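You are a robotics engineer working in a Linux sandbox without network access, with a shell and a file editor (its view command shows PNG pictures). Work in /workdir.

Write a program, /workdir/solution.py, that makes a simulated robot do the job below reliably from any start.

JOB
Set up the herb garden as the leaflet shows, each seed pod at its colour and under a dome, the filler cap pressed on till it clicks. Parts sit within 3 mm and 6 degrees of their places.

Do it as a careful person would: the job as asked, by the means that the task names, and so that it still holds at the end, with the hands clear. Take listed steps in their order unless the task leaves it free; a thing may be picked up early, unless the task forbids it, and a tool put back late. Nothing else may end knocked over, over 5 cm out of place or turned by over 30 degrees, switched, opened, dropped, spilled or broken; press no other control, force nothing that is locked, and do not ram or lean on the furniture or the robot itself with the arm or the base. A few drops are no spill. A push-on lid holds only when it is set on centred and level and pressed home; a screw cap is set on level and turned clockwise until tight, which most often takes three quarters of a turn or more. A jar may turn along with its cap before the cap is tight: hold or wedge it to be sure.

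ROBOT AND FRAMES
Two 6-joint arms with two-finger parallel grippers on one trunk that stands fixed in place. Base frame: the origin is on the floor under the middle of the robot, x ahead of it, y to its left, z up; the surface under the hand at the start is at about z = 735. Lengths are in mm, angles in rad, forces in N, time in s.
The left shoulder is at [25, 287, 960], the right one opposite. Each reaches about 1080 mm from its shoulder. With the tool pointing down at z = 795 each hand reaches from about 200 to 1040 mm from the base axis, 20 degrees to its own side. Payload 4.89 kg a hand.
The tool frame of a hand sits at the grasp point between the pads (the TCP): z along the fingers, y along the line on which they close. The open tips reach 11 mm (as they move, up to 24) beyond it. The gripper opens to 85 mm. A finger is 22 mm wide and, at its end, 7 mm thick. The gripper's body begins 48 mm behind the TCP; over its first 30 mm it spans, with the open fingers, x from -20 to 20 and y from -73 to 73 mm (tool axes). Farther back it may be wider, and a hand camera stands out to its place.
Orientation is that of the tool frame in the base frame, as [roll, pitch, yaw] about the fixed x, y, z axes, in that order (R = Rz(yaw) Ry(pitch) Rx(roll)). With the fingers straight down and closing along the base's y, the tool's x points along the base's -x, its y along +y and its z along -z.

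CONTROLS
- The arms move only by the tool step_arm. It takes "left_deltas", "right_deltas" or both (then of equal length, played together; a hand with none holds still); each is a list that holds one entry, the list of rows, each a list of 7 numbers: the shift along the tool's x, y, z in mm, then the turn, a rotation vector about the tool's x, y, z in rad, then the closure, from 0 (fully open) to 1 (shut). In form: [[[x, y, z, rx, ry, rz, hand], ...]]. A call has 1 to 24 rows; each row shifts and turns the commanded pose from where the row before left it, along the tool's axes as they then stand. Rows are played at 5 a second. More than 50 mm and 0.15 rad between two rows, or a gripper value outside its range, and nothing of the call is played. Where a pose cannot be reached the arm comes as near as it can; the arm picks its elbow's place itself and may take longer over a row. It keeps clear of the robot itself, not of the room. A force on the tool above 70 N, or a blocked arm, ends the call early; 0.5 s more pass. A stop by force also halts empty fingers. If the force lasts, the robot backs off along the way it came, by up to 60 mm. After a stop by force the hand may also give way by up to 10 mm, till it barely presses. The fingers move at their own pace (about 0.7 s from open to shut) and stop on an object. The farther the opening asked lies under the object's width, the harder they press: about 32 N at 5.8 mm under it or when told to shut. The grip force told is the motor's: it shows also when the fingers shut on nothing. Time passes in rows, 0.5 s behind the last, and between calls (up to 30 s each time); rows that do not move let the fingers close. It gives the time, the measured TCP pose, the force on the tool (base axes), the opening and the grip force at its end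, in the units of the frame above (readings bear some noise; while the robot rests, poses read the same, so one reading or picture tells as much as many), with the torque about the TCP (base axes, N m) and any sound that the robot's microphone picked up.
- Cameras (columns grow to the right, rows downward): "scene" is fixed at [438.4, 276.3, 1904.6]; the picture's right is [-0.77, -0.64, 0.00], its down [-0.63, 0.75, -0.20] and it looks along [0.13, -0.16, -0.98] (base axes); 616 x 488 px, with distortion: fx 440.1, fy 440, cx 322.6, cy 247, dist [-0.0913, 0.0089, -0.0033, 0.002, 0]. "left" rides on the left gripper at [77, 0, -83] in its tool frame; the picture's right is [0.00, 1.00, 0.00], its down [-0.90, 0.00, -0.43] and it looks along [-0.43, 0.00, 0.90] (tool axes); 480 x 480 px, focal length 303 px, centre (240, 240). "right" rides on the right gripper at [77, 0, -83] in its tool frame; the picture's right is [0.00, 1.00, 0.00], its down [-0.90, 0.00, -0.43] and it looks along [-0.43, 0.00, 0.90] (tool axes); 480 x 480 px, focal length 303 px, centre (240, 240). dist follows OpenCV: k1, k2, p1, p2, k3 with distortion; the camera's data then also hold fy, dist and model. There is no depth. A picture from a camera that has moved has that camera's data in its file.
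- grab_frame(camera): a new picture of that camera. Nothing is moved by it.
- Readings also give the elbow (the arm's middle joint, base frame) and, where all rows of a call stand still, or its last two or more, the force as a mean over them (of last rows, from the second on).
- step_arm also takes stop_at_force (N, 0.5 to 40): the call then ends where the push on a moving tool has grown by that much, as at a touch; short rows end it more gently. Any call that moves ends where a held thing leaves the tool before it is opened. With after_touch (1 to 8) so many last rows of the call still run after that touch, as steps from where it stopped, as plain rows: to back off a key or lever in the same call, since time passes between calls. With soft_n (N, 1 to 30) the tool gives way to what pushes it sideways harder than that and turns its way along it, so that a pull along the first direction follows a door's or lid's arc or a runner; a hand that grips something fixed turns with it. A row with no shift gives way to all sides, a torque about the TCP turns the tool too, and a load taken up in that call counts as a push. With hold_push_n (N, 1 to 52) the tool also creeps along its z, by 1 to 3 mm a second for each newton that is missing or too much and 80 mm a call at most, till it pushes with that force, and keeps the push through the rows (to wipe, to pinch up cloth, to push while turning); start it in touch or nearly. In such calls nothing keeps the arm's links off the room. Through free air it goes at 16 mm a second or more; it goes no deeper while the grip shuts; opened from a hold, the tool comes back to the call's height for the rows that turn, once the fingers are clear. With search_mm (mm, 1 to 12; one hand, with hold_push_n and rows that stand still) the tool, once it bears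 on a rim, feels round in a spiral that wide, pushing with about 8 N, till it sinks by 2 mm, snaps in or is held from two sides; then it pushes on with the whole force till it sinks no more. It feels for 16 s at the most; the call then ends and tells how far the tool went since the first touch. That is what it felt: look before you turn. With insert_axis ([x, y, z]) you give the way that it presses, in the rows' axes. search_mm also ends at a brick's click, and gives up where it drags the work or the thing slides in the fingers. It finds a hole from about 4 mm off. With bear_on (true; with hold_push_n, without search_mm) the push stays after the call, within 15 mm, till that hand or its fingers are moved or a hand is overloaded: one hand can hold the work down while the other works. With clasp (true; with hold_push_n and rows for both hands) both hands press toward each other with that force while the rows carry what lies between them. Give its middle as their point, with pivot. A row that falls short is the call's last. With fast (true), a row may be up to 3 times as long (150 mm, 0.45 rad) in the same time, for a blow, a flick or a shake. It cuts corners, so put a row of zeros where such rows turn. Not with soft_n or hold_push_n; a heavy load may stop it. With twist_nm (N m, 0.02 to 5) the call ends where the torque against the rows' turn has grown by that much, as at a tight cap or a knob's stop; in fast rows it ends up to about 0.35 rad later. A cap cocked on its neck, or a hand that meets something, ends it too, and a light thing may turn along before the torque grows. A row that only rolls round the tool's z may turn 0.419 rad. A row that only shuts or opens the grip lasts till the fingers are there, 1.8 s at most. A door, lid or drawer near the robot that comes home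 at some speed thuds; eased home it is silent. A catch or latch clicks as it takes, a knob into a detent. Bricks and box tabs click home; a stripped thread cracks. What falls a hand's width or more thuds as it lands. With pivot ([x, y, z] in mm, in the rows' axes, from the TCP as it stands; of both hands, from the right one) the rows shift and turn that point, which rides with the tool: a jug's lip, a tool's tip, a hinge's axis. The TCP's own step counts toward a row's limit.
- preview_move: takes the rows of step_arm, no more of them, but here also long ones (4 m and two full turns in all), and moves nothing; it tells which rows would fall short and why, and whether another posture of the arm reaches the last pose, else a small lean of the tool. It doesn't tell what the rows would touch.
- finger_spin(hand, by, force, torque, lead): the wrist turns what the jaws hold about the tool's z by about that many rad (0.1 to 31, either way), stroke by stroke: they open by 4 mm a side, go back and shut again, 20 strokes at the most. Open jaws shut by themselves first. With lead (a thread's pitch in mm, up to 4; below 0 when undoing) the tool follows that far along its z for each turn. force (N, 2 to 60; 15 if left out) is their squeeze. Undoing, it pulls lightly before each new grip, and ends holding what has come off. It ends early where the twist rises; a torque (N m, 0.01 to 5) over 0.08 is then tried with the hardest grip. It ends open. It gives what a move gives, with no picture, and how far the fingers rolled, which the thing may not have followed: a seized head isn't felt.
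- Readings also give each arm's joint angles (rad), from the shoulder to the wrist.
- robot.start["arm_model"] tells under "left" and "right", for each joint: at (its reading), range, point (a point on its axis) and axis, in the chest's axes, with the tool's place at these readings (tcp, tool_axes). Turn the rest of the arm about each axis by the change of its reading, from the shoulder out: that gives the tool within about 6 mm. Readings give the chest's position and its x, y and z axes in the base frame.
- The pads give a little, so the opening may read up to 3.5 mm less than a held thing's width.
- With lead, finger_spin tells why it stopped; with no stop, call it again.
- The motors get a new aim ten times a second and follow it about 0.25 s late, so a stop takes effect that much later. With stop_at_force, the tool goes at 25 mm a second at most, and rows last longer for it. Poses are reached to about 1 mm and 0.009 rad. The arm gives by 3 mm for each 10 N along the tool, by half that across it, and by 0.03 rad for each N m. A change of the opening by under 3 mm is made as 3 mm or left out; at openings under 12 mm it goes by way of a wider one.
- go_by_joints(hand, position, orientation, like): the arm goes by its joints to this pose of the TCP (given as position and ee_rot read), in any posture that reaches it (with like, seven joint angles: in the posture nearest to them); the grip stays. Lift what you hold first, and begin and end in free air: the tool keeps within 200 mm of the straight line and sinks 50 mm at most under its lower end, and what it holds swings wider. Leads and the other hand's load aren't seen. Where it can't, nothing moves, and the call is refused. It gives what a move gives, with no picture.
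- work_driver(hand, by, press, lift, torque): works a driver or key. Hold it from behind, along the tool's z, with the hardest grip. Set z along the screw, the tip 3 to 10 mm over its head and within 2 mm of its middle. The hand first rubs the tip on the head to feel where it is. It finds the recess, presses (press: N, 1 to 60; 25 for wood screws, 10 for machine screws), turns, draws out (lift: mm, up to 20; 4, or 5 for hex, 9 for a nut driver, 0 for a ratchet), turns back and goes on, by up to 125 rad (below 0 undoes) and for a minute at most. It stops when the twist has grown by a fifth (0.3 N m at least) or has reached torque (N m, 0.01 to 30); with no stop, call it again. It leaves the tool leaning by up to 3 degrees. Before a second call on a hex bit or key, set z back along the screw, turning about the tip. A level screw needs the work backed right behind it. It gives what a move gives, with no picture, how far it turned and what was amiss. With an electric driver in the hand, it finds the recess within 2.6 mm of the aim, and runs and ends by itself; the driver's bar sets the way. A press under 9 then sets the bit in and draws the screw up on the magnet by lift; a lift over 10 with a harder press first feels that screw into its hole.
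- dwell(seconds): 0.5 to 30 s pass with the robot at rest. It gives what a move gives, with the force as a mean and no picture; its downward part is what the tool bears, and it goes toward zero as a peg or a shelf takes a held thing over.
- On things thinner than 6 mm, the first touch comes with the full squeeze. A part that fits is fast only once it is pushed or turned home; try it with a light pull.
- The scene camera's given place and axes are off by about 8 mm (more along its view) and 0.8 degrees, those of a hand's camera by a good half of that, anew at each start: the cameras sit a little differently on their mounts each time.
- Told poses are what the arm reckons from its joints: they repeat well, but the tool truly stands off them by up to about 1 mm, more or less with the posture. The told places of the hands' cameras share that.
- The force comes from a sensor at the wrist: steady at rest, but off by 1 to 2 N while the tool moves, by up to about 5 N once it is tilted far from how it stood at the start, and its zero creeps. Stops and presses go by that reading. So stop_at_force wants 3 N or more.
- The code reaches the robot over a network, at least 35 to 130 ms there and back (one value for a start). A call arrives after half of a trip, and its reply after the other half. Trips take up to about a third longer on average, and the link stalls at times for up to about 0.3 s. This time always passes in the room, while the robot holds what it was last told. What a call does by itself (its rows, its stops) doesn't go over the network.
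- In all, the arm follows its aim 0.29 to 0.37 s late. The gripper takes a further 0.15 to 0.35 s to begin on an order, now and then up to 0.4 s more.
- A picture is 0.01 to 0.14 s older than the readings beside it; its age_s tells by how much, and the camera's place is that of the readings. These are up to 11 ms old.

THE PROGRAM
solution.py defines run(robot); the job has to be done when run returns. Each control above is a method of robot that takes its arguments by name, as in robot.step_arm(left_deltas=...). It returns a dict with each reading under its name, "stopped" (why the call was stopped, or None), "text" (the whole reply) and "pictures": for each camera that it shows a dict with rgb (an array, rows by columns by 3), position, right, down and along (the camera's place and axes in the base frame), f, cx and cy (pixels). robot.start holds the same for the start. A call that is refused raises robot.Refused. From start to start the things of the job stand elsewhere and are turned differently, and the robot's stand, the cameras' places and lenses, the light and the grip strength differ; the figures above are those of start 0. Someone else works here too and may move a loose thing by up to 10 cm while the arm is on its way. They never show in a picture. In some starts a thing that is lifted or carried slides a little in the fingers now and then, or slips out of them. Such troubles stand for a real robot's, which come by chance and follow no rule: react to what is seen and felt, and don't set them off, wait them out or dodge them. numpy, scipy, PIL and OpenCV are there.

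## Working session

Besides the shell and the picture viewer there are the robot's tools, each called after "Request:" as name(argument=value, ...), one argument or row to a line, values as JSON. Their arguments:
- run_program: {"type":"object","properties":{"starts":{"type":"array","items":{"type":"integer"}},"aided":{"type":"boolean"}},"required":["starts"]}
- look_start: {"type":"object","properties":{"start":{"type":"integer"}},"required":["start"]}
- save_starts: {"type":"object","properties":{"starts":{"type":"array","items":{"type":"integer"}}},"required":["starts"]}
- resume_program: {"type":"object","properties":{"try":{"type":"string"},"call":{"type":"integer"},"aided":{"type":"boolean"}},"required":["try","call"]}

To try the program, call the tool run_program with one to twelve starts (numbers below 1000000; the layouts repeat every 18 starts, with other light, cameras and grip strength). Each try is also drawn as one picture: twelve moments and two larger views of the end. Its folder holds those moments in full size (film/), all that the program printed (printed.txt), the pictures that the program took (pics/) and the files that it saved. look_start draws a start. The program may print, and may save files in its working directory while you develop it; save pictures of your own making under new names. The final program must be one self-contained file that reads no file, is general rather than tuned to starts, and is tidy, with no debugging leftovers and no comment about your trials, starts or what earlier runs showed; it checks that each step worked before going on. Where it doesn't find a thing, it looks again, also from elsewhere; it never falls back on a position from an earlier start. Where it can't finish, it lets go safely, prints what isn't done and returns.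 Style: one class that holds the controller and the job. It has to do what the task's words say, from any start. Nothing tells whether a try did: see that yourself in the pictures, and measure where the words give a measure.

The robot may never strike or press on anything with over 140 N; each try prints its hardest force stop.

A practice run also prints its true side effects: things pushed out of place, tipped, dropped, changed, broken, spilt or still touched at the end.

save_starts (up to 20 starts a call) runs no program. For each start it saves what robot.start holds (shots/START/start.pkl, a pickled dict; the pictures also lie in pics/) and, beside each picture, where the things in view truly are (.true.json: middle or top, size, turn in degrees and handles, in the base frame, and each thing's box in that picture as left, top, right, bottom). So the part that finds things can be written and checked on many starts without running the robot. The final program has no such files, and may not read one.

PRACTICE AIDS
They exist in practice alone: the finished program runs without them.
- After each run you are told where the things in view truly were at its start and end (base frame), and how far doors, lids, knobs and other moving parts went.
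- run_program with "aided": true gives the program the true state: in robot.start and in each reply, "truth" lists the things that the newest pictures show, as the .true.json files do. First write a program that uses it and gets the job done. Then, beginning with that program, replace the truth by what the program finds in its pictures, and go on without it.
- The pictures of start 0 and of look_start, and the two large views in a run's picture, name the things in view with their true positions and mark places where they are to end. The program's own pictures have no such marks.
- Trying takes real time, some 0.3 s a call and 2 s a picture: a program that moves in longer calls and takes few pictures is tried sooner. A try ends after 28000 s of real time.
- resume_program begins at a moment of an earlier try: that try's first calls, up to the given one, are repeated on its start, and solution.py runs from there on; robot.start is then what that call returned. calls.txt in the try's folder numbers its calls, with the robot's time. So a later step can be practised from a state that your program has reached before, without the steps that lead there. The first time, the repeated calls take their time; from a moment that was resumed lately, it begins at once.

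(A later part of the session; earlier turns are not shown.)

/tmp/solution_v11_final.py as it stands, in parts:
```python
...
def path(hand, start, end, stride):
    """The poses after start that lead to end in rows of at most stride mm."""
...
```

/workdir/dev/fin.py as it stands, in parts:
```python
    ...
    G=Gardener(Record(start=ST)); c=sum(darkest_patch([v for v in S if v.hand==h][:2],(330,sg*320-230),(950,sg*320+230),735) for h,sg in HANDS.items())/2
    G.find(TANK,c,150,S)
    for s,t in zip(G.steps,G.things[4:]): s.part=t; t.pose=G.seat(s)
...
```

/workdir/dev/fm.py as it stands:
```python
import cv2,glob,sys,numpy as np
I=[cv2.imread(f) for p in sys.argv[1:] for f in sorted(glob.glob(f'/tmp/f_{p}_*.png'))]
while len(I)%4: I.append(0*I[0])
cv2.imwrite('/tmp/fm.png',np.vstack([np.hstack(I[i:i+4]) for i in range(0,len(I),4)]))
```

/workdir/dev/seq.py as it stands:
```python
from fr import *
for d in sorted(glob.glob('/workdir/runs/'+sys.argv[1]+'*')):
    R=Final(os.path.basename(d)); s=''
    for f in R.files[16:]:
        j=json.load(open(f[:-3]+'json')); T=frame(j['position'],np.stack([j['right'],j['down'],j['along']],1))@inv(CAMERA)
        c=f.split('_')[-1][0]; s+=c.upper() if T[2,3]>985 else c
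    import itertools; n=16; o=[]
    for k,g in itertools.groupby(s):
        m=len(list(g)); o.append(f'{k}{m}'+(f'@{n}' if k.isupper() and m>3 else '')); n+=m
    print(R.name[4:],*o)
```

View /tmp/fm.png

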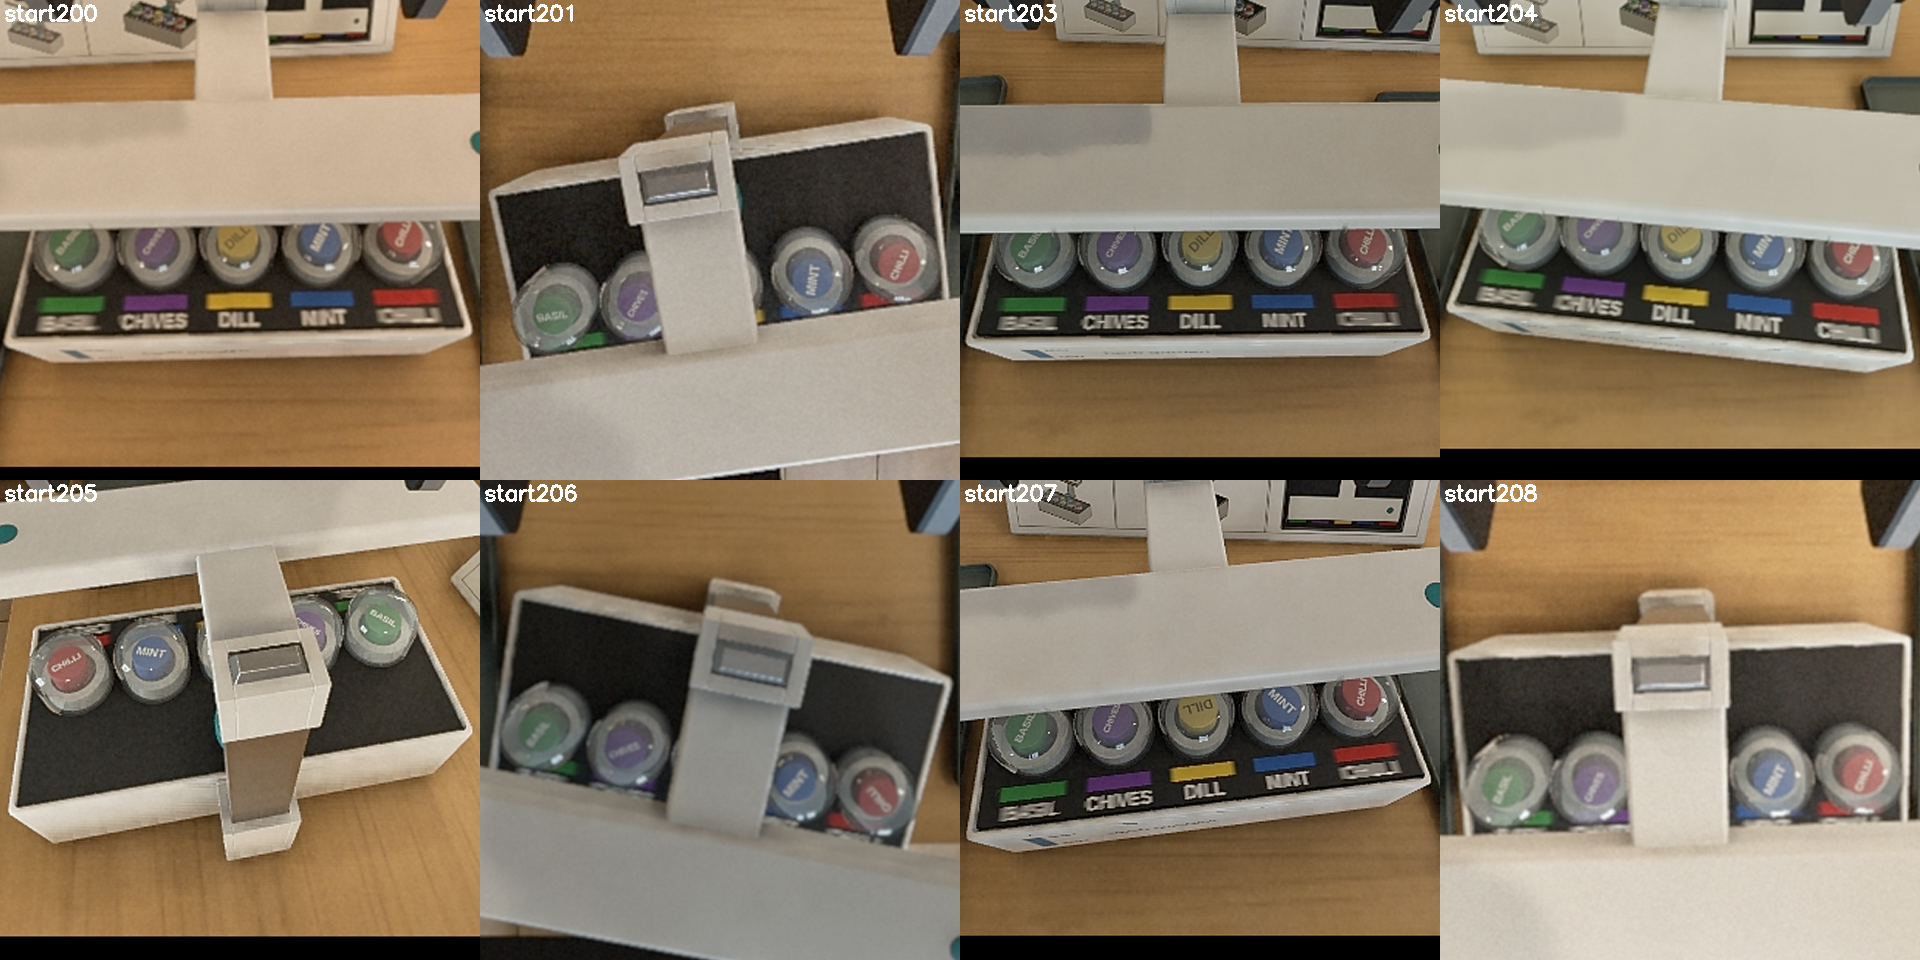

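Request:
run_program(
  starts=[202,210,211,212,213,214,215,216,217,218],
)

```text
start 202: the program ran to its end; ended at 1167 s after 525 calls; force stops 0; side effects: none; picture: runs/055_start202/film.png
truly, at the start (base frame, mm): herb garden tank middle [617.0, 36.0, 773.0], turned -90.0 degrees; water pump middle [463.0, 373.0, 761.0], turned 6.0 degrees; planting deck middle [691.0, 366.0, 751.0], turned -88.0 degrees; net pot middle [571.0, 469.0, 765.0], turned -88.0 degrees; basil seed pod middle [571.0, -328.0, 769.0], turned -88.0 degrees; sprouting dome middle [503.0, -172.0, 757.0], turned -88.0 degrees; net pot middle [525.0, 453.0, 755.0], turned -16.0 degrees; chives seed pod middle [595.0, -174.0, 769.0], turned -164.0 degrees; sprouting dome middle [469.0, -226.0, 757.0], turned -88.0 degrees; net pot middle [573.0, 362.0, 765.0], turned -89.0 degrees; dill seed pod middle [569.0, -275.0, 769.0], turned -88.0 degrees; sprouting dome middle [507.0, -278.0, 757.0], turned -88.0 degrees; net pot middle [575.0, 310.0, 765.0], turned -88.0 degrees; mint seed pod middle [574.0, -381.0, 769.0], turned -88.0 degrees; sprouting dome middle [474.0, -332.0, 757.0], turned -88.0 degrees; net pot middle [577.0, 258.0, 765.0], turned -88.0 degrees
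truly, at the end (base frame, mm): herb garden tank middle [617.0, 36.0, 773.0], turned -90.0 degrees; planting deck middle [604.0, 35.0, 817.0], turned -90.0 degrees; net pot middle [593.0, -14.0, 797.0], turned -164.0 degrees; basil seed pod middle [592.0, 131.0, 805.0], turned -25.0 degrees; sprouting dome middle [592.0, 34.0, 829.0], turned -57.0 degrees; net pot middle [592.0, -61.0, 797.0], turned 152.0 degrees; chives seed pod middle [592.0, 84.0, 805.0], turned -104.0 degrees; sprouting dome middle [592.0, -62.0, 829.0], turned -41.0 degrees; net pot middle [592.0, 34.0, 797.0], turned -161.0 degrees; dill seed pod middle [592.0, 34.0, 805.0], turned -42.0 degrees; sprouting dome middle [591.0, 130.0, 829.0], turned -13.0 degrees; net pot middle [592.0, 84.0, 797.0], turned -102.0 degrees; mint seed pod middle [593.0, -13.0, 805.0], turned -27.0 degrees; sprouting dome middle [592.0, 84.0, 829.0], turned 65.0 degrees; net pot middle [591.0, 131.0, 797.0], turned -162.0 degrees; chilli seed pod middle [592.0, -60.0, 805.0], turned -143.0 degrees
The herb garden is set up.

start 210: the program ran to its end; ended at 1068 s after 485 calls; force stops 0; side effects: none; picture: runs/055_start210/film.png
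truly, at the start (base frame, mm): herb garden tank middle [722.0, 37.0, 773.0], turned -91.0 degrees; water pump middle [596.0, 329.0, 761.0], turned -86.0 degrees; planting deck middle [779.0, 355.0, 751.0], turned -88.0 degrees; net pot middle [659.0, 457.0, 765.0], turned -88.0 degrees; basil seed pod middle [670.0, -318.0, 769.0], turned -90.0 degrees; sprouting dome middle [608.0, -159.0, 757.0], turned -90.0 degrees; net pot middle [660.0, 404.0, 765.0], turned -88.0 degrees; chives seed pod middle [670.0, -159.0, 769.0], turned -90.0 degrees; sprouting dome middle [572.0, -212.0, 757.0], turned -90.0 degrees; net pot middle [662.0, 350.0, 765.0], turned -89.0 degrees; dill seed pod middle [670.0, -265.0, 769.0], turned -90.0 degrees; sprouting dome middle [608.0, -265.0, 757.0], turned -90.0 degrees; net pot middle [664.0, 298.0, 765.0], turned -88.0 degrees; mint seed pod middle [670.0, -371.0, 769.0], turned -90.0 degrees; sprouting dome middle [572.0, -318.0, 757.0], turned -90.0 degrees; net pot middle [631.0, 238.0, 765.0], turned 176.0 degrees
truly, at the end (base frame, mm): herb garden tank middle [721.0, 37.0, 773.0], turned -91.0 degrees; planting deck middle [708.0, 37.0, 817.0], turned -91.0 degrees; net pot middle [697.0, 85.0, 797.0], turned 152.0 degrees; basil seed pod middle [697.0, 133.0, 805.0], turned -31.0 degrees; sprouting dome middle [695.0, -11.0, 829.0], turned -18.0 degrees; net pot middle [695.0, -11.0, 797.0], turned 155.0 degrees; chives seed pod middle [697.0, 85.0, 805.0], turned -31.0 degrees; sprouting dome middle [697.0, 37.0, 829.0], turned -120.0 degrees; net pot middle [695.0, -59.0, 797.0], turned -167.0 degrees; dill seed pod middle [696.0, 37.0, 805.0], turned -47.0 degrees; sprouting dome middle [696.0, 84.0, 829.0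], turned -15.0 degrees; net pot middle [696.0, 37.0, 797.0], turned -164.0 degrees; sprouting dome middle [694.0, -60.0, 829.0], turned -30.0 degrees; net pot middle [697.0, 132.0, 797.0], turned 102.0 degrees; chilli seed pod middle [694.0, -59.0, 805.0], turned -20.0 degrees; sprouting dome middle [697.0, 132.0, 829.0], turned -2.0 degrees
The herb garden is set up.

start 211: the program ran to its end; ended at 990 s after 466 calls; force stops 0; side effects: none; picture: runs/055_start211/film.png
truly, at the start (base frame, mm): herb garden tank middle [589.0, 36.0, 773.0], turned -92.0 degrees; water pump middle [527.0, 377.0, 761.0], turned -36.0 degrees; planting deck middle [718.0, 335.0, 751.0], turned -91.0 degrees; net pot middle [604.0, 443.0, 765.0], turned -91.0 degrees; basil seed pod middle [570.0, -324.0, 769.0], turned -87.0 degrees; sprouting dome middle [500.0, -168.0, 757.0], turned -87.0 degrees; net pot middle [602.0, 390.0, 765.0], turned -91.0 degrees; chives seed pod middle [562.0, -166.0, 769.0], turned -87.0 degrees; sprouting dome middle [467.0, -223.0, 757.0], turned -87.0 degrees; net pot middle [601.0, 337.0, 765.0], turned -91.0 degrees; dill seed pod middle [567.0, -271.0, 769.0], turned -87.0 degrees; sprouting dome middle [505.0, -274.0, 757.0], turned -87.0 degrees; net pot middle [600.0, 285.0, 765.0], turned -91.0 degrees; mint seed pod middle [572.0, -377.0, 769.0], turned -87.0 degrees; sprouting dome middle [472.0, -328.0, 757.0], turned -87.0 degrees; net pot middle [599.0, 232.0, 765.0], turned -91.0 degrees
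truly, at the end (base frame, mm): herb garden tank middle [589.0, 36.0, 773.0], turned -92.0 degrees; planting deck middle [576.0, 36.0, 817.0], turned -92.0 degrees; net pot middle [563.0, -12.0, 797.0], turned 154.0 degrees; basil seed pod middle [567.0, 132.0, 805.0], turned -27.0 degrees; sprouting dome middle [563.0, -12.0, 829.0], turned -45.0 degrees; net pot middle [567.0, 132.0, 797.0], turned -170.0 degrees; chives seed pod middle [565.0, 84.0, 805.0], turned -30.0 degrees; sprouting dome middle [567.0, 131.0, 829.0], turned -16.0 degrees; net pot middle [566.0, 84.0, 797.0], turned 155.0 degrees; dill seed pod middle [566.0, 36.0, 805.0], turned -43.0 degrees; sprouting dome middle [562.0, -60.0, 829.0], turned -15.0 degrees; net pot middle [562.0, -60.0, 797.0], turned 175.0 degrees; mint seed pod middle [563.0, -12.0, 805.0], turned -23.0 degrees; sprouting dome middle [565.0, 36.0, 829.0], turned -59.0 degrees; net pot middle [564.0, 36.0, 797.0], turned -52.0 degrees; chilli seed pod middle [562.0, -60.0, 805.0], turned -29.0 degrees
The herb garden is set up.

start 212: the program ran to its end; ended at 970 s after 447 calls; force stops 0; side effects: none; picture: runs/055_start212/film.png
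truly, at the start (base frame, mm): herb garden tank middle [461.0, 91.0, 773.0], turned -94.0 degrees; water pump middle [367.0, 429.0, 761.0], turned -116.0 degrees; planting deck middle [558.0, 389.0, 751.0], turned -94.0 degrees; net pot middle [449.0, 503.0, 765.0], turned -94.0 degrees; basil seed pod middle [415.0, -286.0, 769.0], turned -90.0 degrees; sprouting dome middle [353.0, -127.0, 757.0], turned -90.0 degrees; net pot middle [445.0, 450.0, 765.0], turned -94.0 degrees; chives seed pod middle [446.0, -123.0, 769.0], turned -83.0 degrees; sprouting dome middle [317.0, -180.0, 757.0], turned -90.0 degrees; net pot middle [441.0, 397.0, 765.0], turned -94.0 degrees; dill seed pod middle [415.0, -233.0, 769.0], turned -90.0 degrees; sprouting dome middle [353.0, -233.0, 757.0], turned -90.0 degrees; net pot middle [437.0, 345.0, 765.0], turned -94.0 degrees; mint seed pod middle [414.0, -338.0, 769.0], turned -90.0 degrees; sprouting dome middle [317.0, -285.0, 757.0], turned -90.0 degrees; net pot middle [433.0, 292.0, 765.0], turned -94.0 degrees
truly, at the end (base frame, mm): herb garden tank middle [461.0, 91.0, 773.0], turned -94.0 degrees; planting deck middle [448.0, 92.0, 817.0], turned -94.0 degrees; net pot middle [433.0, 44.0, 797.0], turned 173.0 degrees; basil seed pod middle [442.0, 189.0, 805.0], turned -32.0 degrees; sprouting dome middle [435.0, 92.0, 829.0], turned -67.0 degrees; net pot middle [436.0, 92.0, 797.0], turned -172.0 degrees; chives seed pod middle [439.0, 141.0, 805.0], turned -42.0 degrees; sprouting dome middle [443.0, 187.0, 829.0], turned -34.0 degrees; net pot middle [439.0, 140.0, 797.0], turned 142.0 degrees; dill seed pod middle [436.0, 93.0, 805.0], turned -93.0 degrees; sprouting dome middle [433.0, 44.0, 829.0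], turned -20.0 degrees; net pot middle [443.0, 188.0, 797.0], turned 138.0 degrees; mint seed pod middle [433.0, 45.0, 805.0], turned -32.0 degrees; sprouting dome middle [430.0, -3.0, 829.0], turned -48.0 degrees; net pot middle [430.0, -3.0, 797.0], turned -174.0 degrees; chilli seed pod middle [431.0, -3.0, 805.0], turned -48.0 degrees
The herb garden is set up.

start 213: the program ran to its end; ended at 981 s after 468 calls; force stops 0; side effects: none; picture: runs/055_start213/film.png
truly, at the start (base frame, mm): herb garden tank middle [435.0, -63.0, 773.0], turned -81.0 degrees; water pump middle [303.0, 237.0, 761.0], turned -77.0 degrees; planting deck middle [537.0, 263.0, 751.0], turned -89.0 degrees; net pot middle [370.0, 380.0, 765.0], turned -168.0 degrees; basil seed pod middle [413.0, -418.0, 769.0], turned -91.0 degrees; sprouting dome middle [353.0, -259.0, 757.0], turned -91.0 degrees; net pot middle [419.0, 314.0, 765.0], turned -89.0 degrees; chives seed pod middle [415.0, -260.0, 769.0], turned -91.0 degrees; sprouting dome middle [317.0, -311.0, 757.0], turned -91.0 degrees; net pot middle [357.0, 243.0, 765.0], turned 4.0 degrees; dill seed pod middle [414.0, -366.0, 769.0], turned -91.0 degrees; sprouting dome middle [352.0, -365.0, 757.0], turned -91.0 degrees; net pot middle [420.0, 208.0, 765.0], turned -89.0 degrees; mint seed pod middle [412.0, -471.0, 769.0], turned -91.0 degrees; sprouting dome middle [315.0, -417.0, 757.0], turned -91.0 degrees; net pot middle [421.0, 155.0, 765.0], turned -89.0 degrees
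truly, at the end (base frame, mm): herb garden tank middle [435.0, -64.0, 773.0], turned -81.0 degrees; planting deck middle [422.0, -66.0, 817.0], turned -81.0 degrees; net pot middle [411.0, -67.0, 797.0], turned -165.0 degrees; basil seed pod middle [396.0, 26.0, 805.0], turned -6.0 degrees; sprouting dome middle [395.0, 27.0, 829.0], turned -21.0 degrees; net pot middle [418.0, -115.0, 797.0], turned -154.0 degrees; chives seed pod middle [402.0, -19.0, 805.0], turned -23.0 degrees; sprouting dome middle [426.0, -162.0, 829.0], turned -20.0 degrees; net pot middle [403.0, -20.0, 797.0], turned -45.0 degrees; dill seed pod middle [411.0, -68.0, 805.0], turned -37.0 degrees; sprouting dome middle [402.0, -20.0, 829.0], turned -9.0 degrees; net pot middle [395.0, 27.0, 797.0], turned -109.0 degrees; mint seed pod middle [417.0, -114.0, 805.0], turned 24.0 degrees; sprouting dome middle [418.0, -115.0, 829.0], turned -6.0 degrees; net pot middle [426.0, -163.0, 797.0], turned -138.0 degrees; chilli seed pod middle [425.0, -162.0, 805.0], turned -22.0 degrees
The herb garden is set up.

start 214: the program ran to its end; ended at 1023 s after 465 calls; force stops 0; side effects: none; picture: runs/055_start214/film.png
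truly, at the start (base frame, mm): herb garden tank middle [415.0, 91.0, 773.0], turned 101.0 degrees; water pump middle [383.0, 414.0, 761.0], turned 13.0 degrees; planting deck middle [554.0, 425.0, 751.0], turned -82.0 degrees; net pot middle [424.0, 513.0, 765.0], turned -82.0 degrees; basil seed pod middle [428.0, -277.0, 769.0], turned -90.0 degrees; sprouting dome middle [365.0, -119.0, 757.0], turned -90.0 degrees; net pot middle [322.0, 414.0, 765.0], turned 138.0 degrees; chives seed pod middle [427.0, -119.0, 769.0], turned -90.0 degrees; sprouting dome middle [330.0, -172.0, 757.0], turned -90.0 degrees; net pot middle [362.0, 503.0, 765.0], turned 134.0 degrees; dill seed pod middle [428.0, -224.0, 769.0], turned -90.0 degrees; sprouting dome middle [366.0, -225.0, 757.0], turned -90.0 degrees; net pot middle [446.0, 356.0, 765.0], turned -82.0 degrees; mint seed pod middle [460.0, -319.0, 769.0], turned -36.0 degrees; sprouting dome middle [330.0, -278.0, 757.0], turned -90.0 degrees; net pot middle [453.0, 304.0, 765.0], turned -82.0 degrees
truly, at the end (base frame, mm): herb garden tank middle [415.0, 91.0, 773.0], turned 101.0 degrees; planting deck middle [428.0, 93.0, 817.0], turned 101.0 degrees; net pot middle [459.0, 1.0, 797.0], turned -175.0 degrees; basil seed pod middle [459.0, 1.0, 805.0], turned -18.0 degrees; sprouting dome middle [431.0, 143.0, 829.0], turned -34.0 degrees; net pot middle [449.0, 50.0, 797.0], turned 13.0 degrees; chives seed pod middle [450.0, 50.0, 805.0], turned -64.0 degrees; sprouting dome middle [440.0, 97.0, 829.0], turned -110.0 degrees; net pot middle [431.0, 143.0, 797.0], turned 27.0 degrees; dill seed pod middle [441.0, 96.0, 805.0], turned -33.0 degrees; sprouting dome middle [421.0, 189.0, 829.0], turned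 -19.0 degrees; net pot middle [421.0, 189.0, 797.0], turned 154.0 degrees; mint seed pod middle [430.0, 143.0, 805.0], turned 35.0 degrees; sprouting dome middle [450.0, 51.0, 829.0], turned -66.0 degrees; net pot middle [440.0, 96.0, 797.0], turned -160.0 degrees; chilli seed pod middle [420.0, 190.0, 805.0], turned -33.0 degrees
The herb garden is set up.

start 215: the program ran to its end; ended at 887 s after 436 calls; force stops 0; side effects: none; picture: runs/055_start215/film.png
truly, at the start (base frame, mm): herb garden tank middle [715.0, 25.0, 773.0], turned -88.0 degrees; water pump middle [545.0, 406.0, 761.0], turned 77.0 degrees; planting deck middle [774.0, 366.0, 751.0], turned -90.0 degrees; net pot middle [656.0, 471.0, 765.0], turned -90.0 degrees; basil seed pod middle [633.0, -324.0, 769.0], turned 102.0 degrees; sprouting dome middle [607.0, -166.0, 757.0], turned -90.0 degrees; net pot middle [656.0, 418.0, 765.0], turned -90.0 degrees; chives seed pod middle [669.0, -166.0, 769.0], turned -90.0 degrees; sprouting dome middle [571.0, -219.0, 757.0], turned -90.0 degrees; net pot middle [657.0, 366.0, 765.0], turned -90.0 degrees; dill seed pod middle [669.0, -272.0, 769.0], turned -90.0 degrees; sprouting dome middle [607.0, -272.0, 757.0], turned -90.0 degrees; net pot middle [657.0, 313.0, 765.0], turned -90.0 degrees; mint seed pod middle [758.0, -424.0, 765.0], turned 81.0 degrees; sprouting dome middle [571.0, -325.0, 757.0], turned -90.0 degrees; net pot middle [562.0, 254.0, 765.0], turned -74.0 degrees
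truly, at the end (base frame, mm): herb garden tank middle [715.0, 25.0, 773.0], turned -88.0 degrees; planting deck middle [700.0, 24.0, 817.0], turned -88.0 degrees; net pot middle [691.0, -72.0, 797.0], turned 151.0 degrees; basil seed pod middle [684.0, 119.0, 805.0], turned 167.0 degrees; sprouting dome middle [690.0, -25.0, 829.0], turned -45.0 degrees; net pot middle [690.0, -25.0, 797.0], turned 149.0 degrees; chives seed pod middle [688.0, 72.0, 805.0], turned -41.0 degrees; sprouting dome middle [690.0, 23.0, 829.0], turned 152.0 degrees; net pot middle [688.0, 71.0, 797.0], turned 151.0 degrees; dill seed pod middle [689.0, 24.0, 805.0], turned -42.0 degrees; sprouting dome middle [684.0, 120.0, 829.0], turned -27.0 degrees; net pot middle [685.0, 119.0, 797.0], turned -169.0 degrees; mint seed pod middle [690.0, -25.0, 805.0], turned 156.0 degrees; sprouting dome middle [691.0, -72.0, 829.0], turned -25.0 degrees; net pot middle [689.0, 24.0, 797.0], turned -87.0 degrees; chilli seed pod middle [692.0, -72.0, 805.0], turned -28.0 degrees
The herb garden is set up.

start 216: the program ran to its end; ended at 915 s after 456 calls; force stops 0; side effects: none; picture: runs/055_start216/film.png
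truly, at the start (base frame, mm): herb garden tank middle [660.0, 19.0, 773.0], turned -10.0 degrees; water pump middle [623.0, 420.0, 761.0], turned 112.0 degrees; planting deck middle [787.0, 361.0, 751.0], turned -84.0 degrees; net pot middle [660.0, 455.0, 765.0], turned -84.0 degrees; basil seed pod middle [663.0, -324.0, 769.0], turned -92.0 degrees; sprouting dome middle [608.0, -163.0, 757.0], turned -92.0 degrees; net pot middle [665.0, 402.0, 765.0], turned -84.0 degrees; chives seed pod middle [670.0, -166.0, 769.0], turned -92.0 degrees; sprouting dome middle [570.0, -214.0, 757.0], turned -92.0 degrees; net pot middle [671.0, 350.0, 765.0], turned -84.0 degrees; dill seed pod middle [665.0, -271.0, 769.0], turned -92.0 degrees; sprouting dome middle [603.0, -269.0, 757.0], turned -92.0 degrees; net pot middle [676.0, 297.0, 765.0], turned -84.0 degrees; mint seed pod middle [661.0, -377.0, 769.0], turned -92.0 degrees; sprouting dome middle [565.0, -320.0, 757.0], turned -92.0 degrees; net pot middle [681.0, 245.0, 765.0], turned -84.0 degrees
truly, at the end (base frame, mm): herb garden tank middle [660.0, 19.0, 773.0], turned -10.0 degrees; planting deck middle [658.0, 6.0, 817.0], turned -10.0 degrees; net pot middle [656.0, -6.0, 797.0], turned -172.0 degrees; basil seed pod middle [561.0, 9.0, 805.0], turned -70.0 degrees; sprouting dome middle [608.0, 1.0, 829.0], turned -101.0 degrees; net pot middle [608.0, 1.0, 797.0], turned -153.0 degrees; chives seed pod middle [607.0, 1.0, 805.0], turned -104.0 degrees; sprouting dome middle [704.0, -15.0, 829.0], turned -71.0 degrees; net pot middle [704.0, -15.0, 797.0], turned -49.0 degrees; dill seed pod middle [657.0, -7.0, 805.0], turned -57.0 degrees; sprouting dome middle [561.0, 9.0, 829.0], turned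 -90.0 degrees; net pot middle [562.0, 10.0, 797.0], turned -51.0 degrees; mint seed pod middle [703.0, -14.0, 805.0], turned -71.0 degrees; sprouting dome middle [656.0, -7.0, 829.0], turned -57.0 degrees; net pot middle [752.0, -22.0, 797.0], turned -95.0 degrees; chilli seed pod middle [752.0, -22.0, 805.0], turned -70.0 degrees
The herb garden is set up.

start 217: the program ran to its end; ended at 912 s after 441 calls; force stops 0; side effects: none; picture: runs/055_start217/film.png
truly, at the start (base frame, mm): herb garden tank middle [699.0, -8.0, 773.0], turned 173.0 degrees; water pump middle [638.0, 356.0, 761.0], turned -4.0 degrees; planting deck middle [849.0, 304.0, 751.0], turned -91.0 degrees; net pot middle [735.0, 412.0, 765.0], turned -91.0 degrees; basil seed pod middle [722.0, -385.0, 769.0], turned -88.0 degrees; sprouting dome middle [654.0, -230.0, 757.0], turned -88.0 degrees; net pot middle [734.0, 360.0, 765.0], turned -91.0 degrees; chives seed pod middle [716.0, -227.0, 769.0], turned -88.0 degrees; sprouting dome middle [620.0, -284.0, 757.0], turned -88.0 degrees; net pot middle [732.0, 307.0, 765.0], turned -91.0 degrees; dill seed pod middle [720.0, -333.0, 769.0], turned -88.0 degrees; sprouting dome middle [658.0, -335.0, 757.0], turned -88.0 degrees; net pot middle [618.0, 410.0, 765.0], turned 89.0 degrees; mint seed pod middle [724.0, -438.0, 769.0], turned -88.0 degrees; sprouting dome middle [624.0, -389.0, 757.0], turned -88.0 degrees; net pot middle [730.0, 201.0, 765.0], turned -91.0 degrees
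truly, at the end (base frame, mm): herb garden tank middle [699.0, -8.0, 773.0], turned 173.0 degrees; planting deck middle [701.0, 5.0, 817.0], turned 173.0 degrees; net pot middle [751.0, 11.0, 797.0], turned -115.0 degrees; basil seed pod middle [799.0, 4.0, 805.0], turned -49.0 degrees; sprouting dome middle [751.0, 11.0, 829.0], turned -81.0 degrees; net pot middle [703.0, 17.0, 797.0], turned 144.0 degrees; chives seed pod middle [751.0, 10.0, 805.0], turned -65.0 degrees; sprouting dome middle [704.0, 17.0, 829.0], turned 27.0 degrees; net pot middle [798.0, 5.0, 797.0], turned -144.0 degrees; dill seed pod middle [703.0, 18.0, 805.0], turned -51.0 degrees; sprouting dome middle [606.0, 29.0, 829.0], turned -79.0 degrees; net pot middle [607.0, 29.0, 797.0], turned 66.0 degrees; mint seed pod middle [657.0, 22.0, 805.0], turned -63.0 degrees; sprouting dome middle [657.0, 23.0, 829.0], turned -80.0 degrees; net pot middle [656.0, 23.0, 797.0], turned -96.0 degrees; chilli seed pod middle [608.0, 29.0, 805.0], turned -65.0 degrees
The herb garden is set up.

start 218: the program ran to its end; ended at 891 s after 422 calls; force stops 0; side effects: none; picture: runs/055_start218/film.png
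truly, at the start (base frame, mm): herb garden tank middle [781.0, 80.0, 773.0], turned -89.0 degrees; water pump middle [644.0, 387.0, 761.0], turned -16.0 degrees; planting deck middle [833.0, 377.0, 751.0], turned -91.0 degrees; net pot middle [718.0, 485.0, 765.0], turned -91.0 degrees; basil seed pod middle [709.0, -288.0, 769.0], turned -93.0 degrees; sprouting dome middle [654.0, -127.0, 757.0], turned -93.0 degrees; net pot middle [717.0, 432.0, 765.0], turned -91.0 degrees; chives seed pod middle [716.0, -130.0, 769.0], turned -93.0 degrees; sprouting dome middle [616.0, -178.0, 757.0], turned -93.0 degrees; net pot middle [716.0, 379.0, 765.0], turned -91.0 degrees; dill seed pod middle [712.0, -235.0, 769.0], turned -93.0 degrees; sprouting dome middle [650.0, -232.0, 757.0], turned -93.0 degrees; net pot middle [715.0, 327.0, 765.0], turned -91.0 degrees; mint seed pod middle [707.0, -341.0, 769.0], turned -93.0 degrees; sprouting dome middle [611.0, -283.0, 757.0], turned -93.0 degrees; net pot middle [713.0, 274.0, 765.0], turned -91.0 degrees
truly, at the end (base frame, mm): herb garden tank middle [781.0, 80.0, 773.0], turned -89.0 degrees; planting deck middle [768.0, 80.0, 817.0], turned -89.0 degrees; net pot middle [758.0, -17.0, 797.0], turned -105.0 degrees; basil seed pod middle [756.0, 175.0, 805.0], turned -32.0 degrees; sprouting dome middle [757.0, 79.0, 829.0], turned -78.0 degrees; net pot middle [757.0, 79.0, 797.0], turned 119.0 degrees; chives seed pod middle [756.0, 126.0, 805.0], turned -30.0 degrees; sprouting dome middle [755.0, 175.0, 829.0], turned -14.0 degrees; net pot middle [756.0, 127.0, 797.0], turned 133.0 degrees; dill seed pod middle [757.0, 80.0, 805.0], turned -47.0 degrees; sprouting dome middle [757.0, -17.0, 829.0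], turned -34.0 degrees; net pot middle [758.0, 31.0, 797.0], turned 153.0 degrees; mint seed pod middle [758.0, 30.0, 805.0], turned -30.0 degrees; sprouting dome middle [758.0, 31.0, 829.0], turned -17.0 degrees; net pot middle [755.0, 175.0, 797.0], turned -167.0 degrees; chilli seed pod middle [759.0, -16.0, 805.0], turned -46.0 degrees
The herb garden is set up.
```

```bash
cd /workdir/dev; sed -i 's/^    G.find(TANK,c,150,S)$/    G.find(TANK,c,150,S)\n    if G.tank.pose is None: G=R.survey()[0]/' fin.py; python seq.py 055; (ls ../runs | grep ^055; echo 054_start209) | xargs -P2 -n6 python fin.py; cp /tmp/f_054_start209.png /tmp/f_055_x209.png; python fm.py 055
```

```text
start202 L3 l3 L5@22 l4 L3 l3 L5@37 l1 L5@43 l6 L3 l5 L3 l22 R8@87 r5 R3 r25 R3 r24 L3 l3 R1 l1 R1 L1 R3 r2 R6@170
start210 L3 l4 L3 l3 L5@29 l6 L3 l4 L3 l26 R3 r21 R3 r10 R5@113 r1 R5@119 r13 L3 l3 R1 l1 R1 L1 R3 r2 R6@152
start211 L3 l5 L3 l4 L3 l6 L3 l27 R3 r24 R3 r24 L4@124 l1 L1 R1 L1 R3 r2 R5@137 r2 R5@144 r2 R1 r1 R4@153
start212 L3 l3 R8@22 r4 L3 l5 L3 l4 L3 l23 R3 r24 R3 r24 L4@129 l1 L1 R1 L1 R3 r2 R5@142
start213 L3 l4 L3 l3 R5@29 l4 L3 l5 L3 l2 L4@51 l26 R3 r27 R3 r23 R3 r2 R1 L1 R4@144 r2 R1 r1 R4@152
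start214 L8@16 l3 L5@27 l6 L3 l4 L3 l4 L3 l25 R3 r22 R3 r23 L4@131 l1 L1 R1 L1 R1 L1 R3 r2 R7@146
start215 L3 l5 L3 l6 L3 l6 L3 l23 R3 r22 R3 r25 L4@121 l1 L1 R1 L1 R1 L1 R3 r2 R1 r1 R4@138
start216 L3 l3 L5@22 l4 L3 l5 L3 l5 L3 l23 R3 r27 R3 r22 L3 l3 R1 l1 R1 l1 R1 L1 R3 r2 R1 r2 R4@148
start217 L3 l5 L3 l5 L3 l6 L3 l21 R3 r24 R3 r25 L4@120 l1 L1 R1 L1 R1 L1 R3 r2 R6@135
start218 L3 l5 L3 l4 L3 l4 L3 l23 R3 r23 R3 r23 L4@116 l1 L1 R1 L1 R1 L1 R1 L1 R3 r2 R6@133
055_start215 142 lamp post d=[-2.3  1.5 -3. ] yaw -0.5 tilt 1.2 (0.76) lamp hood d=[-2.2 -0.1 -1.4] yaw 0.1 tilt 0.6 (0.60)
055_start202 176 lamp post d=[-1.5 -0.5  3. ] yaw -0.4 tilt 0.7 (0.66) lamp hood d=[-1.1 -1.4 -1.9] yaw -0.0 tilt 1.7 (0.64)
055_start216 152 lamp post d=[0.5 1.3 3. ] yaw 0.3 tilt 1.4 (0.67) lamp hood d=[-1.  -0.6 -2.1] yaw -0.2 tilt 1.5 (0.69)
055_start210 158 lamp post d=[-0.9 -0.1 -3. ] yaw -0.0 tilt 2.2 (0.71) lamp hood d=[-0.3 -1.4 -1.8] yaw 0.1 tilt 1.3 (0.64)
055_start217 141 lamp post d=[ 0.9 -0.5  3. ] yaw -0.1 tilt 1.0 (0.64) lamp hood d=[ 1.4 -1.6 -0.5] yaw -0.2 tilt 1.6 (0.68)
055_start211 157 lamp post d=[-2.3  0.5  0. ] yaw 0.7 tilt 1.5 (0.64) lamp hood d=[-0.6 -1.9 -1.6] yaw 0.0 tilt 1.5 (0.64)
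055_start218 139 lamp post d=[-1.5  0.3  0. ] yaw -0.5 tilt 1.3 (0.74) lamp hood d=[-0.  -1.4 -0.8] yaw -0.0 tilt 1.6 (0.63)
055_start212 147 lamp post d=[-1.7  0.2  0. ] yaw 0.4 tilt 1.3 (0.66) lamp hood d=[ 0.6 -1.6 -1.2] yaw -0.1 tilt 2.2 (0.62)
055_start213 156 lamp post d=[-1.2 -0.5  0. ] yaw -1.0 tilt 0.6 (0.67) lamp hood d=[-0.4 -2.  -1.8] yaw -0.1 tilt 1.9 (0.61)
055_start214 153 lamp post d=[0.2 0.1 3. ] yaw 1.3 tilt 0.8 (0.62) lamp hood d=[ 0.1 -1.2 -1.2] yaw -0.3 tilt 1.8 (0.65)
Traceback (most recent call last):
  File "/workdir/dev/fin.py", line 7, in <module>
    for s,t in zip(G.steps,G.things[4:]): s.part=t; t.pose=G.seat(s)
                                                           ~~~~~~^^^
  File "/tmp/all.py", line 1108, in seat
    return (self.tank.pose if base is None else base.part.pose if base.part else self.seat(base)) @ step.offset
           ~~~~~~~~~~~~~~~~~~~~~~~~~~~~~~~~~~~~~~~~~~~~~~~~~~~~~~~~~~~~~~~~~~~~~~~~~~~~~~~~~~~~~~~^~~~~~~~~~~~~
ValueError: matmul: Input operand 0 does not have enough dimensions (has 0, gufunc core with signature (n?,k),(k,m?)->(n?,m?) requires 1)
cp: cannot stat '/tmp/f_054_start209.png': No such file or directory
```

View /tmp/fm.png

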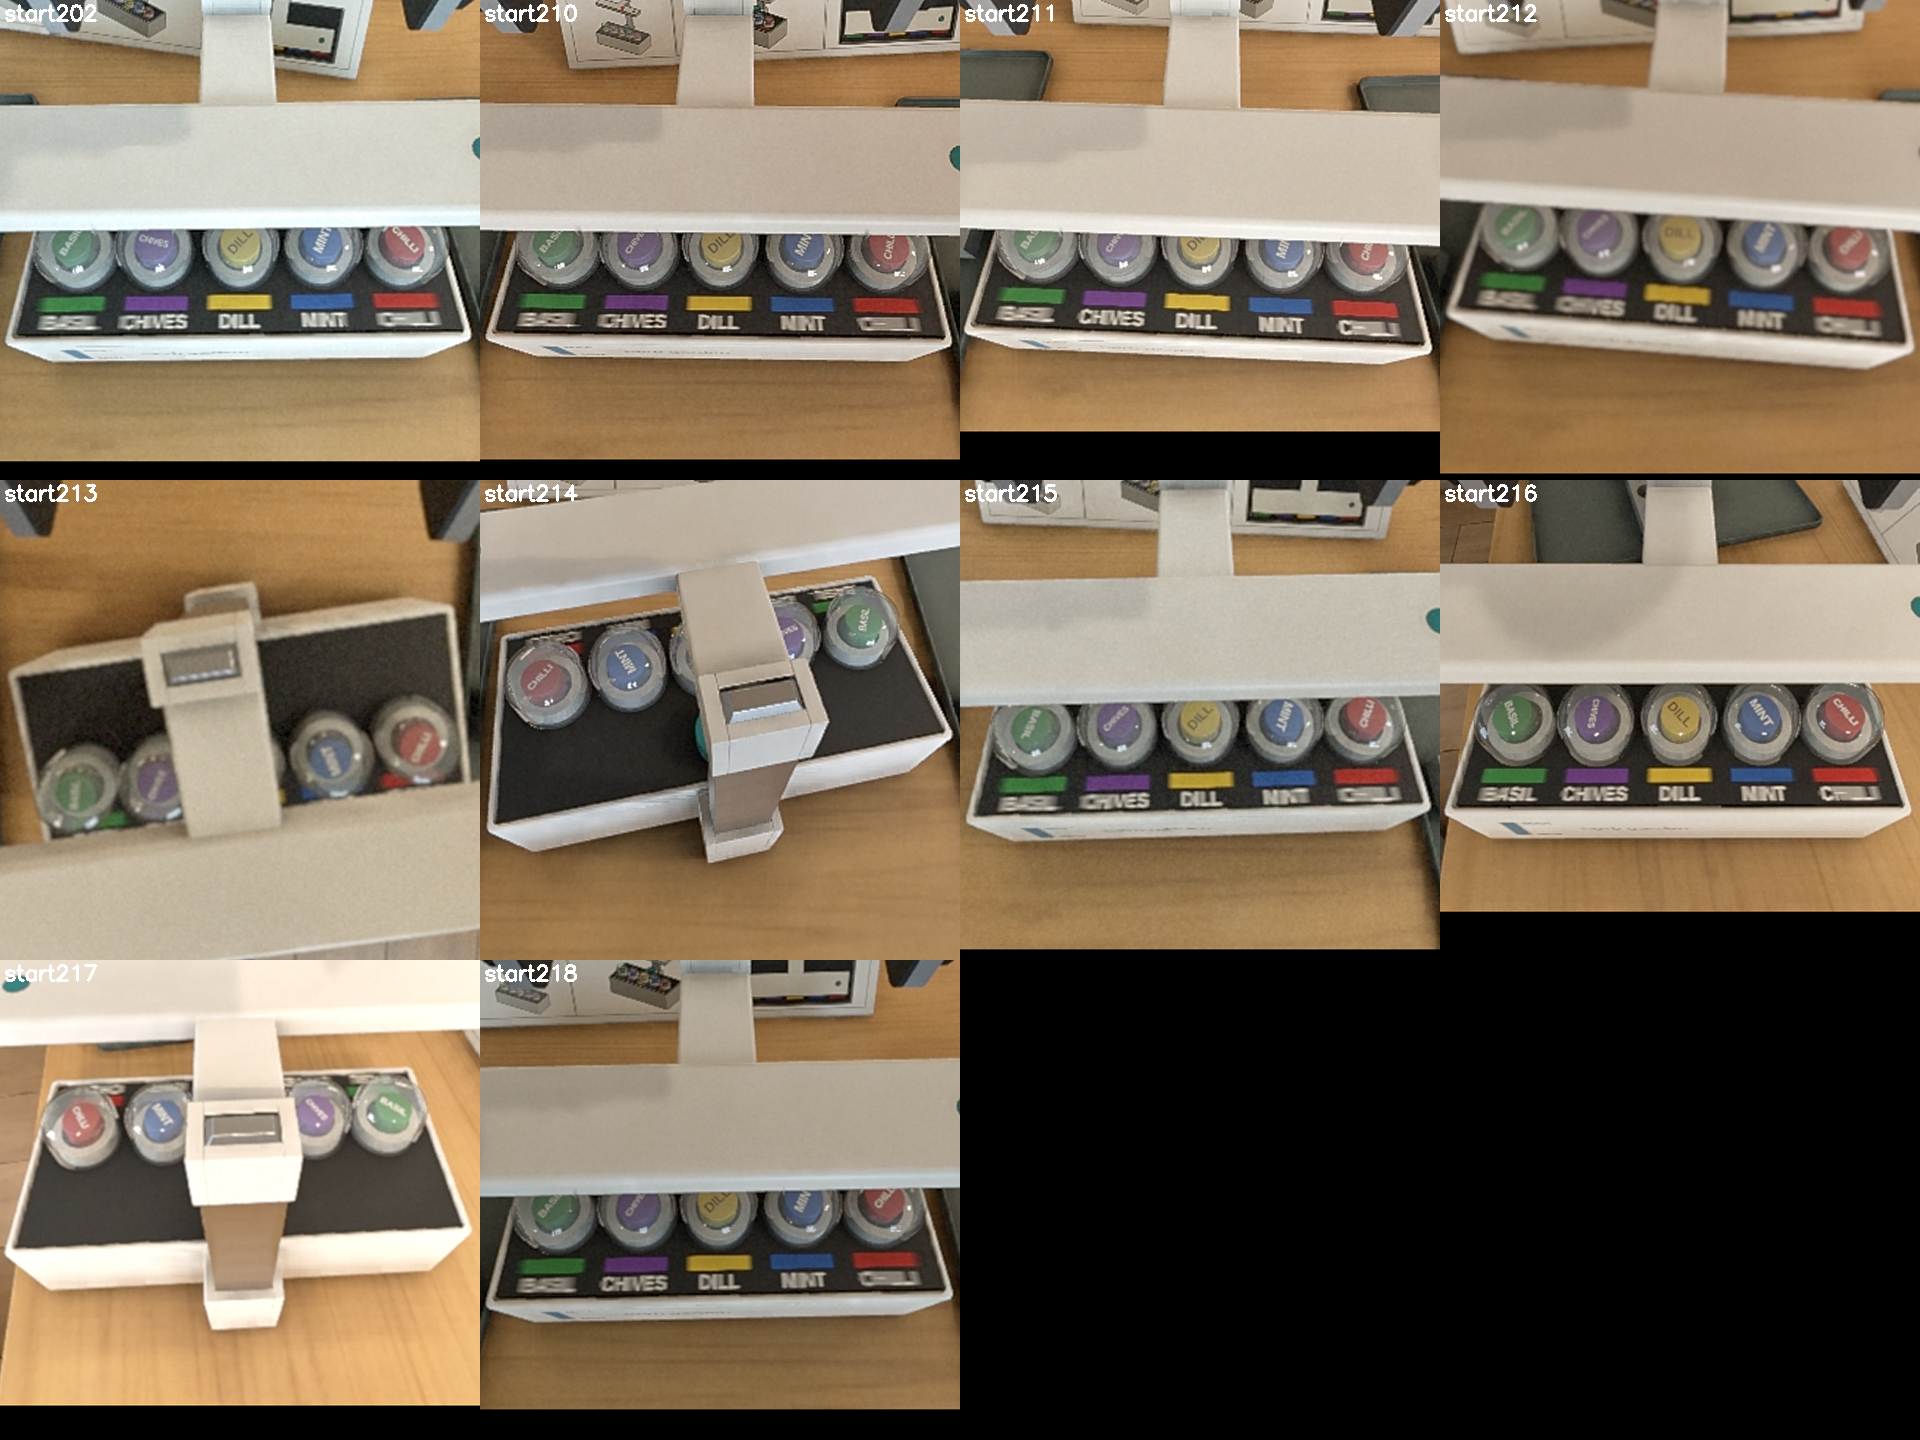

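```bash
cd /workdir/dev; cmp ../solution.py /tmp/solution_v11_final.py && echo final_in_place; cat > ep.py <<'E'
import cv2,glob,os,sys,numpy as np
rows=[]
for a in sys.argv[1:]:
    name,ns=a.split(':'); d='/workdir/runs/'+name
    F=[f for f in sorted(glob.glob(d+'/pics/*.png'),key=lambda f:int(os.path.basename(f).split('_')[0])) if '/000_' not in f]
    r=[]
    for n in map(int,ns.split(',')):
        im=cv2.resize((255*(cv2.imread(F[n])[::-1,::-1]/255.)**.7).astype(np.uint8),(280,280),interpolation=cv2.INTER_AREA); cv2.putText(im,f'{name[9:]} #{n}',(4,18),0,.6,(0,255,255),2); r.append(im)
    rows.append(np.hstack(r+[0*r[0]]*(7-len(r))))
cv2.imwrite('/tmp/ep.png',np.vstack(rows))
E
python ep.py 055_start210:26,27,28,29,111,112,113 055_start211:135,136,137,142,143,144,150 055_start212:19,20,21,22,24,27,30 055_start213:26,27,28,29,49,50,51 055_start214:16,19,24,25,26,27,32 054_start209:0,16,-3,-2,-1
```

```text
final_in_place
```

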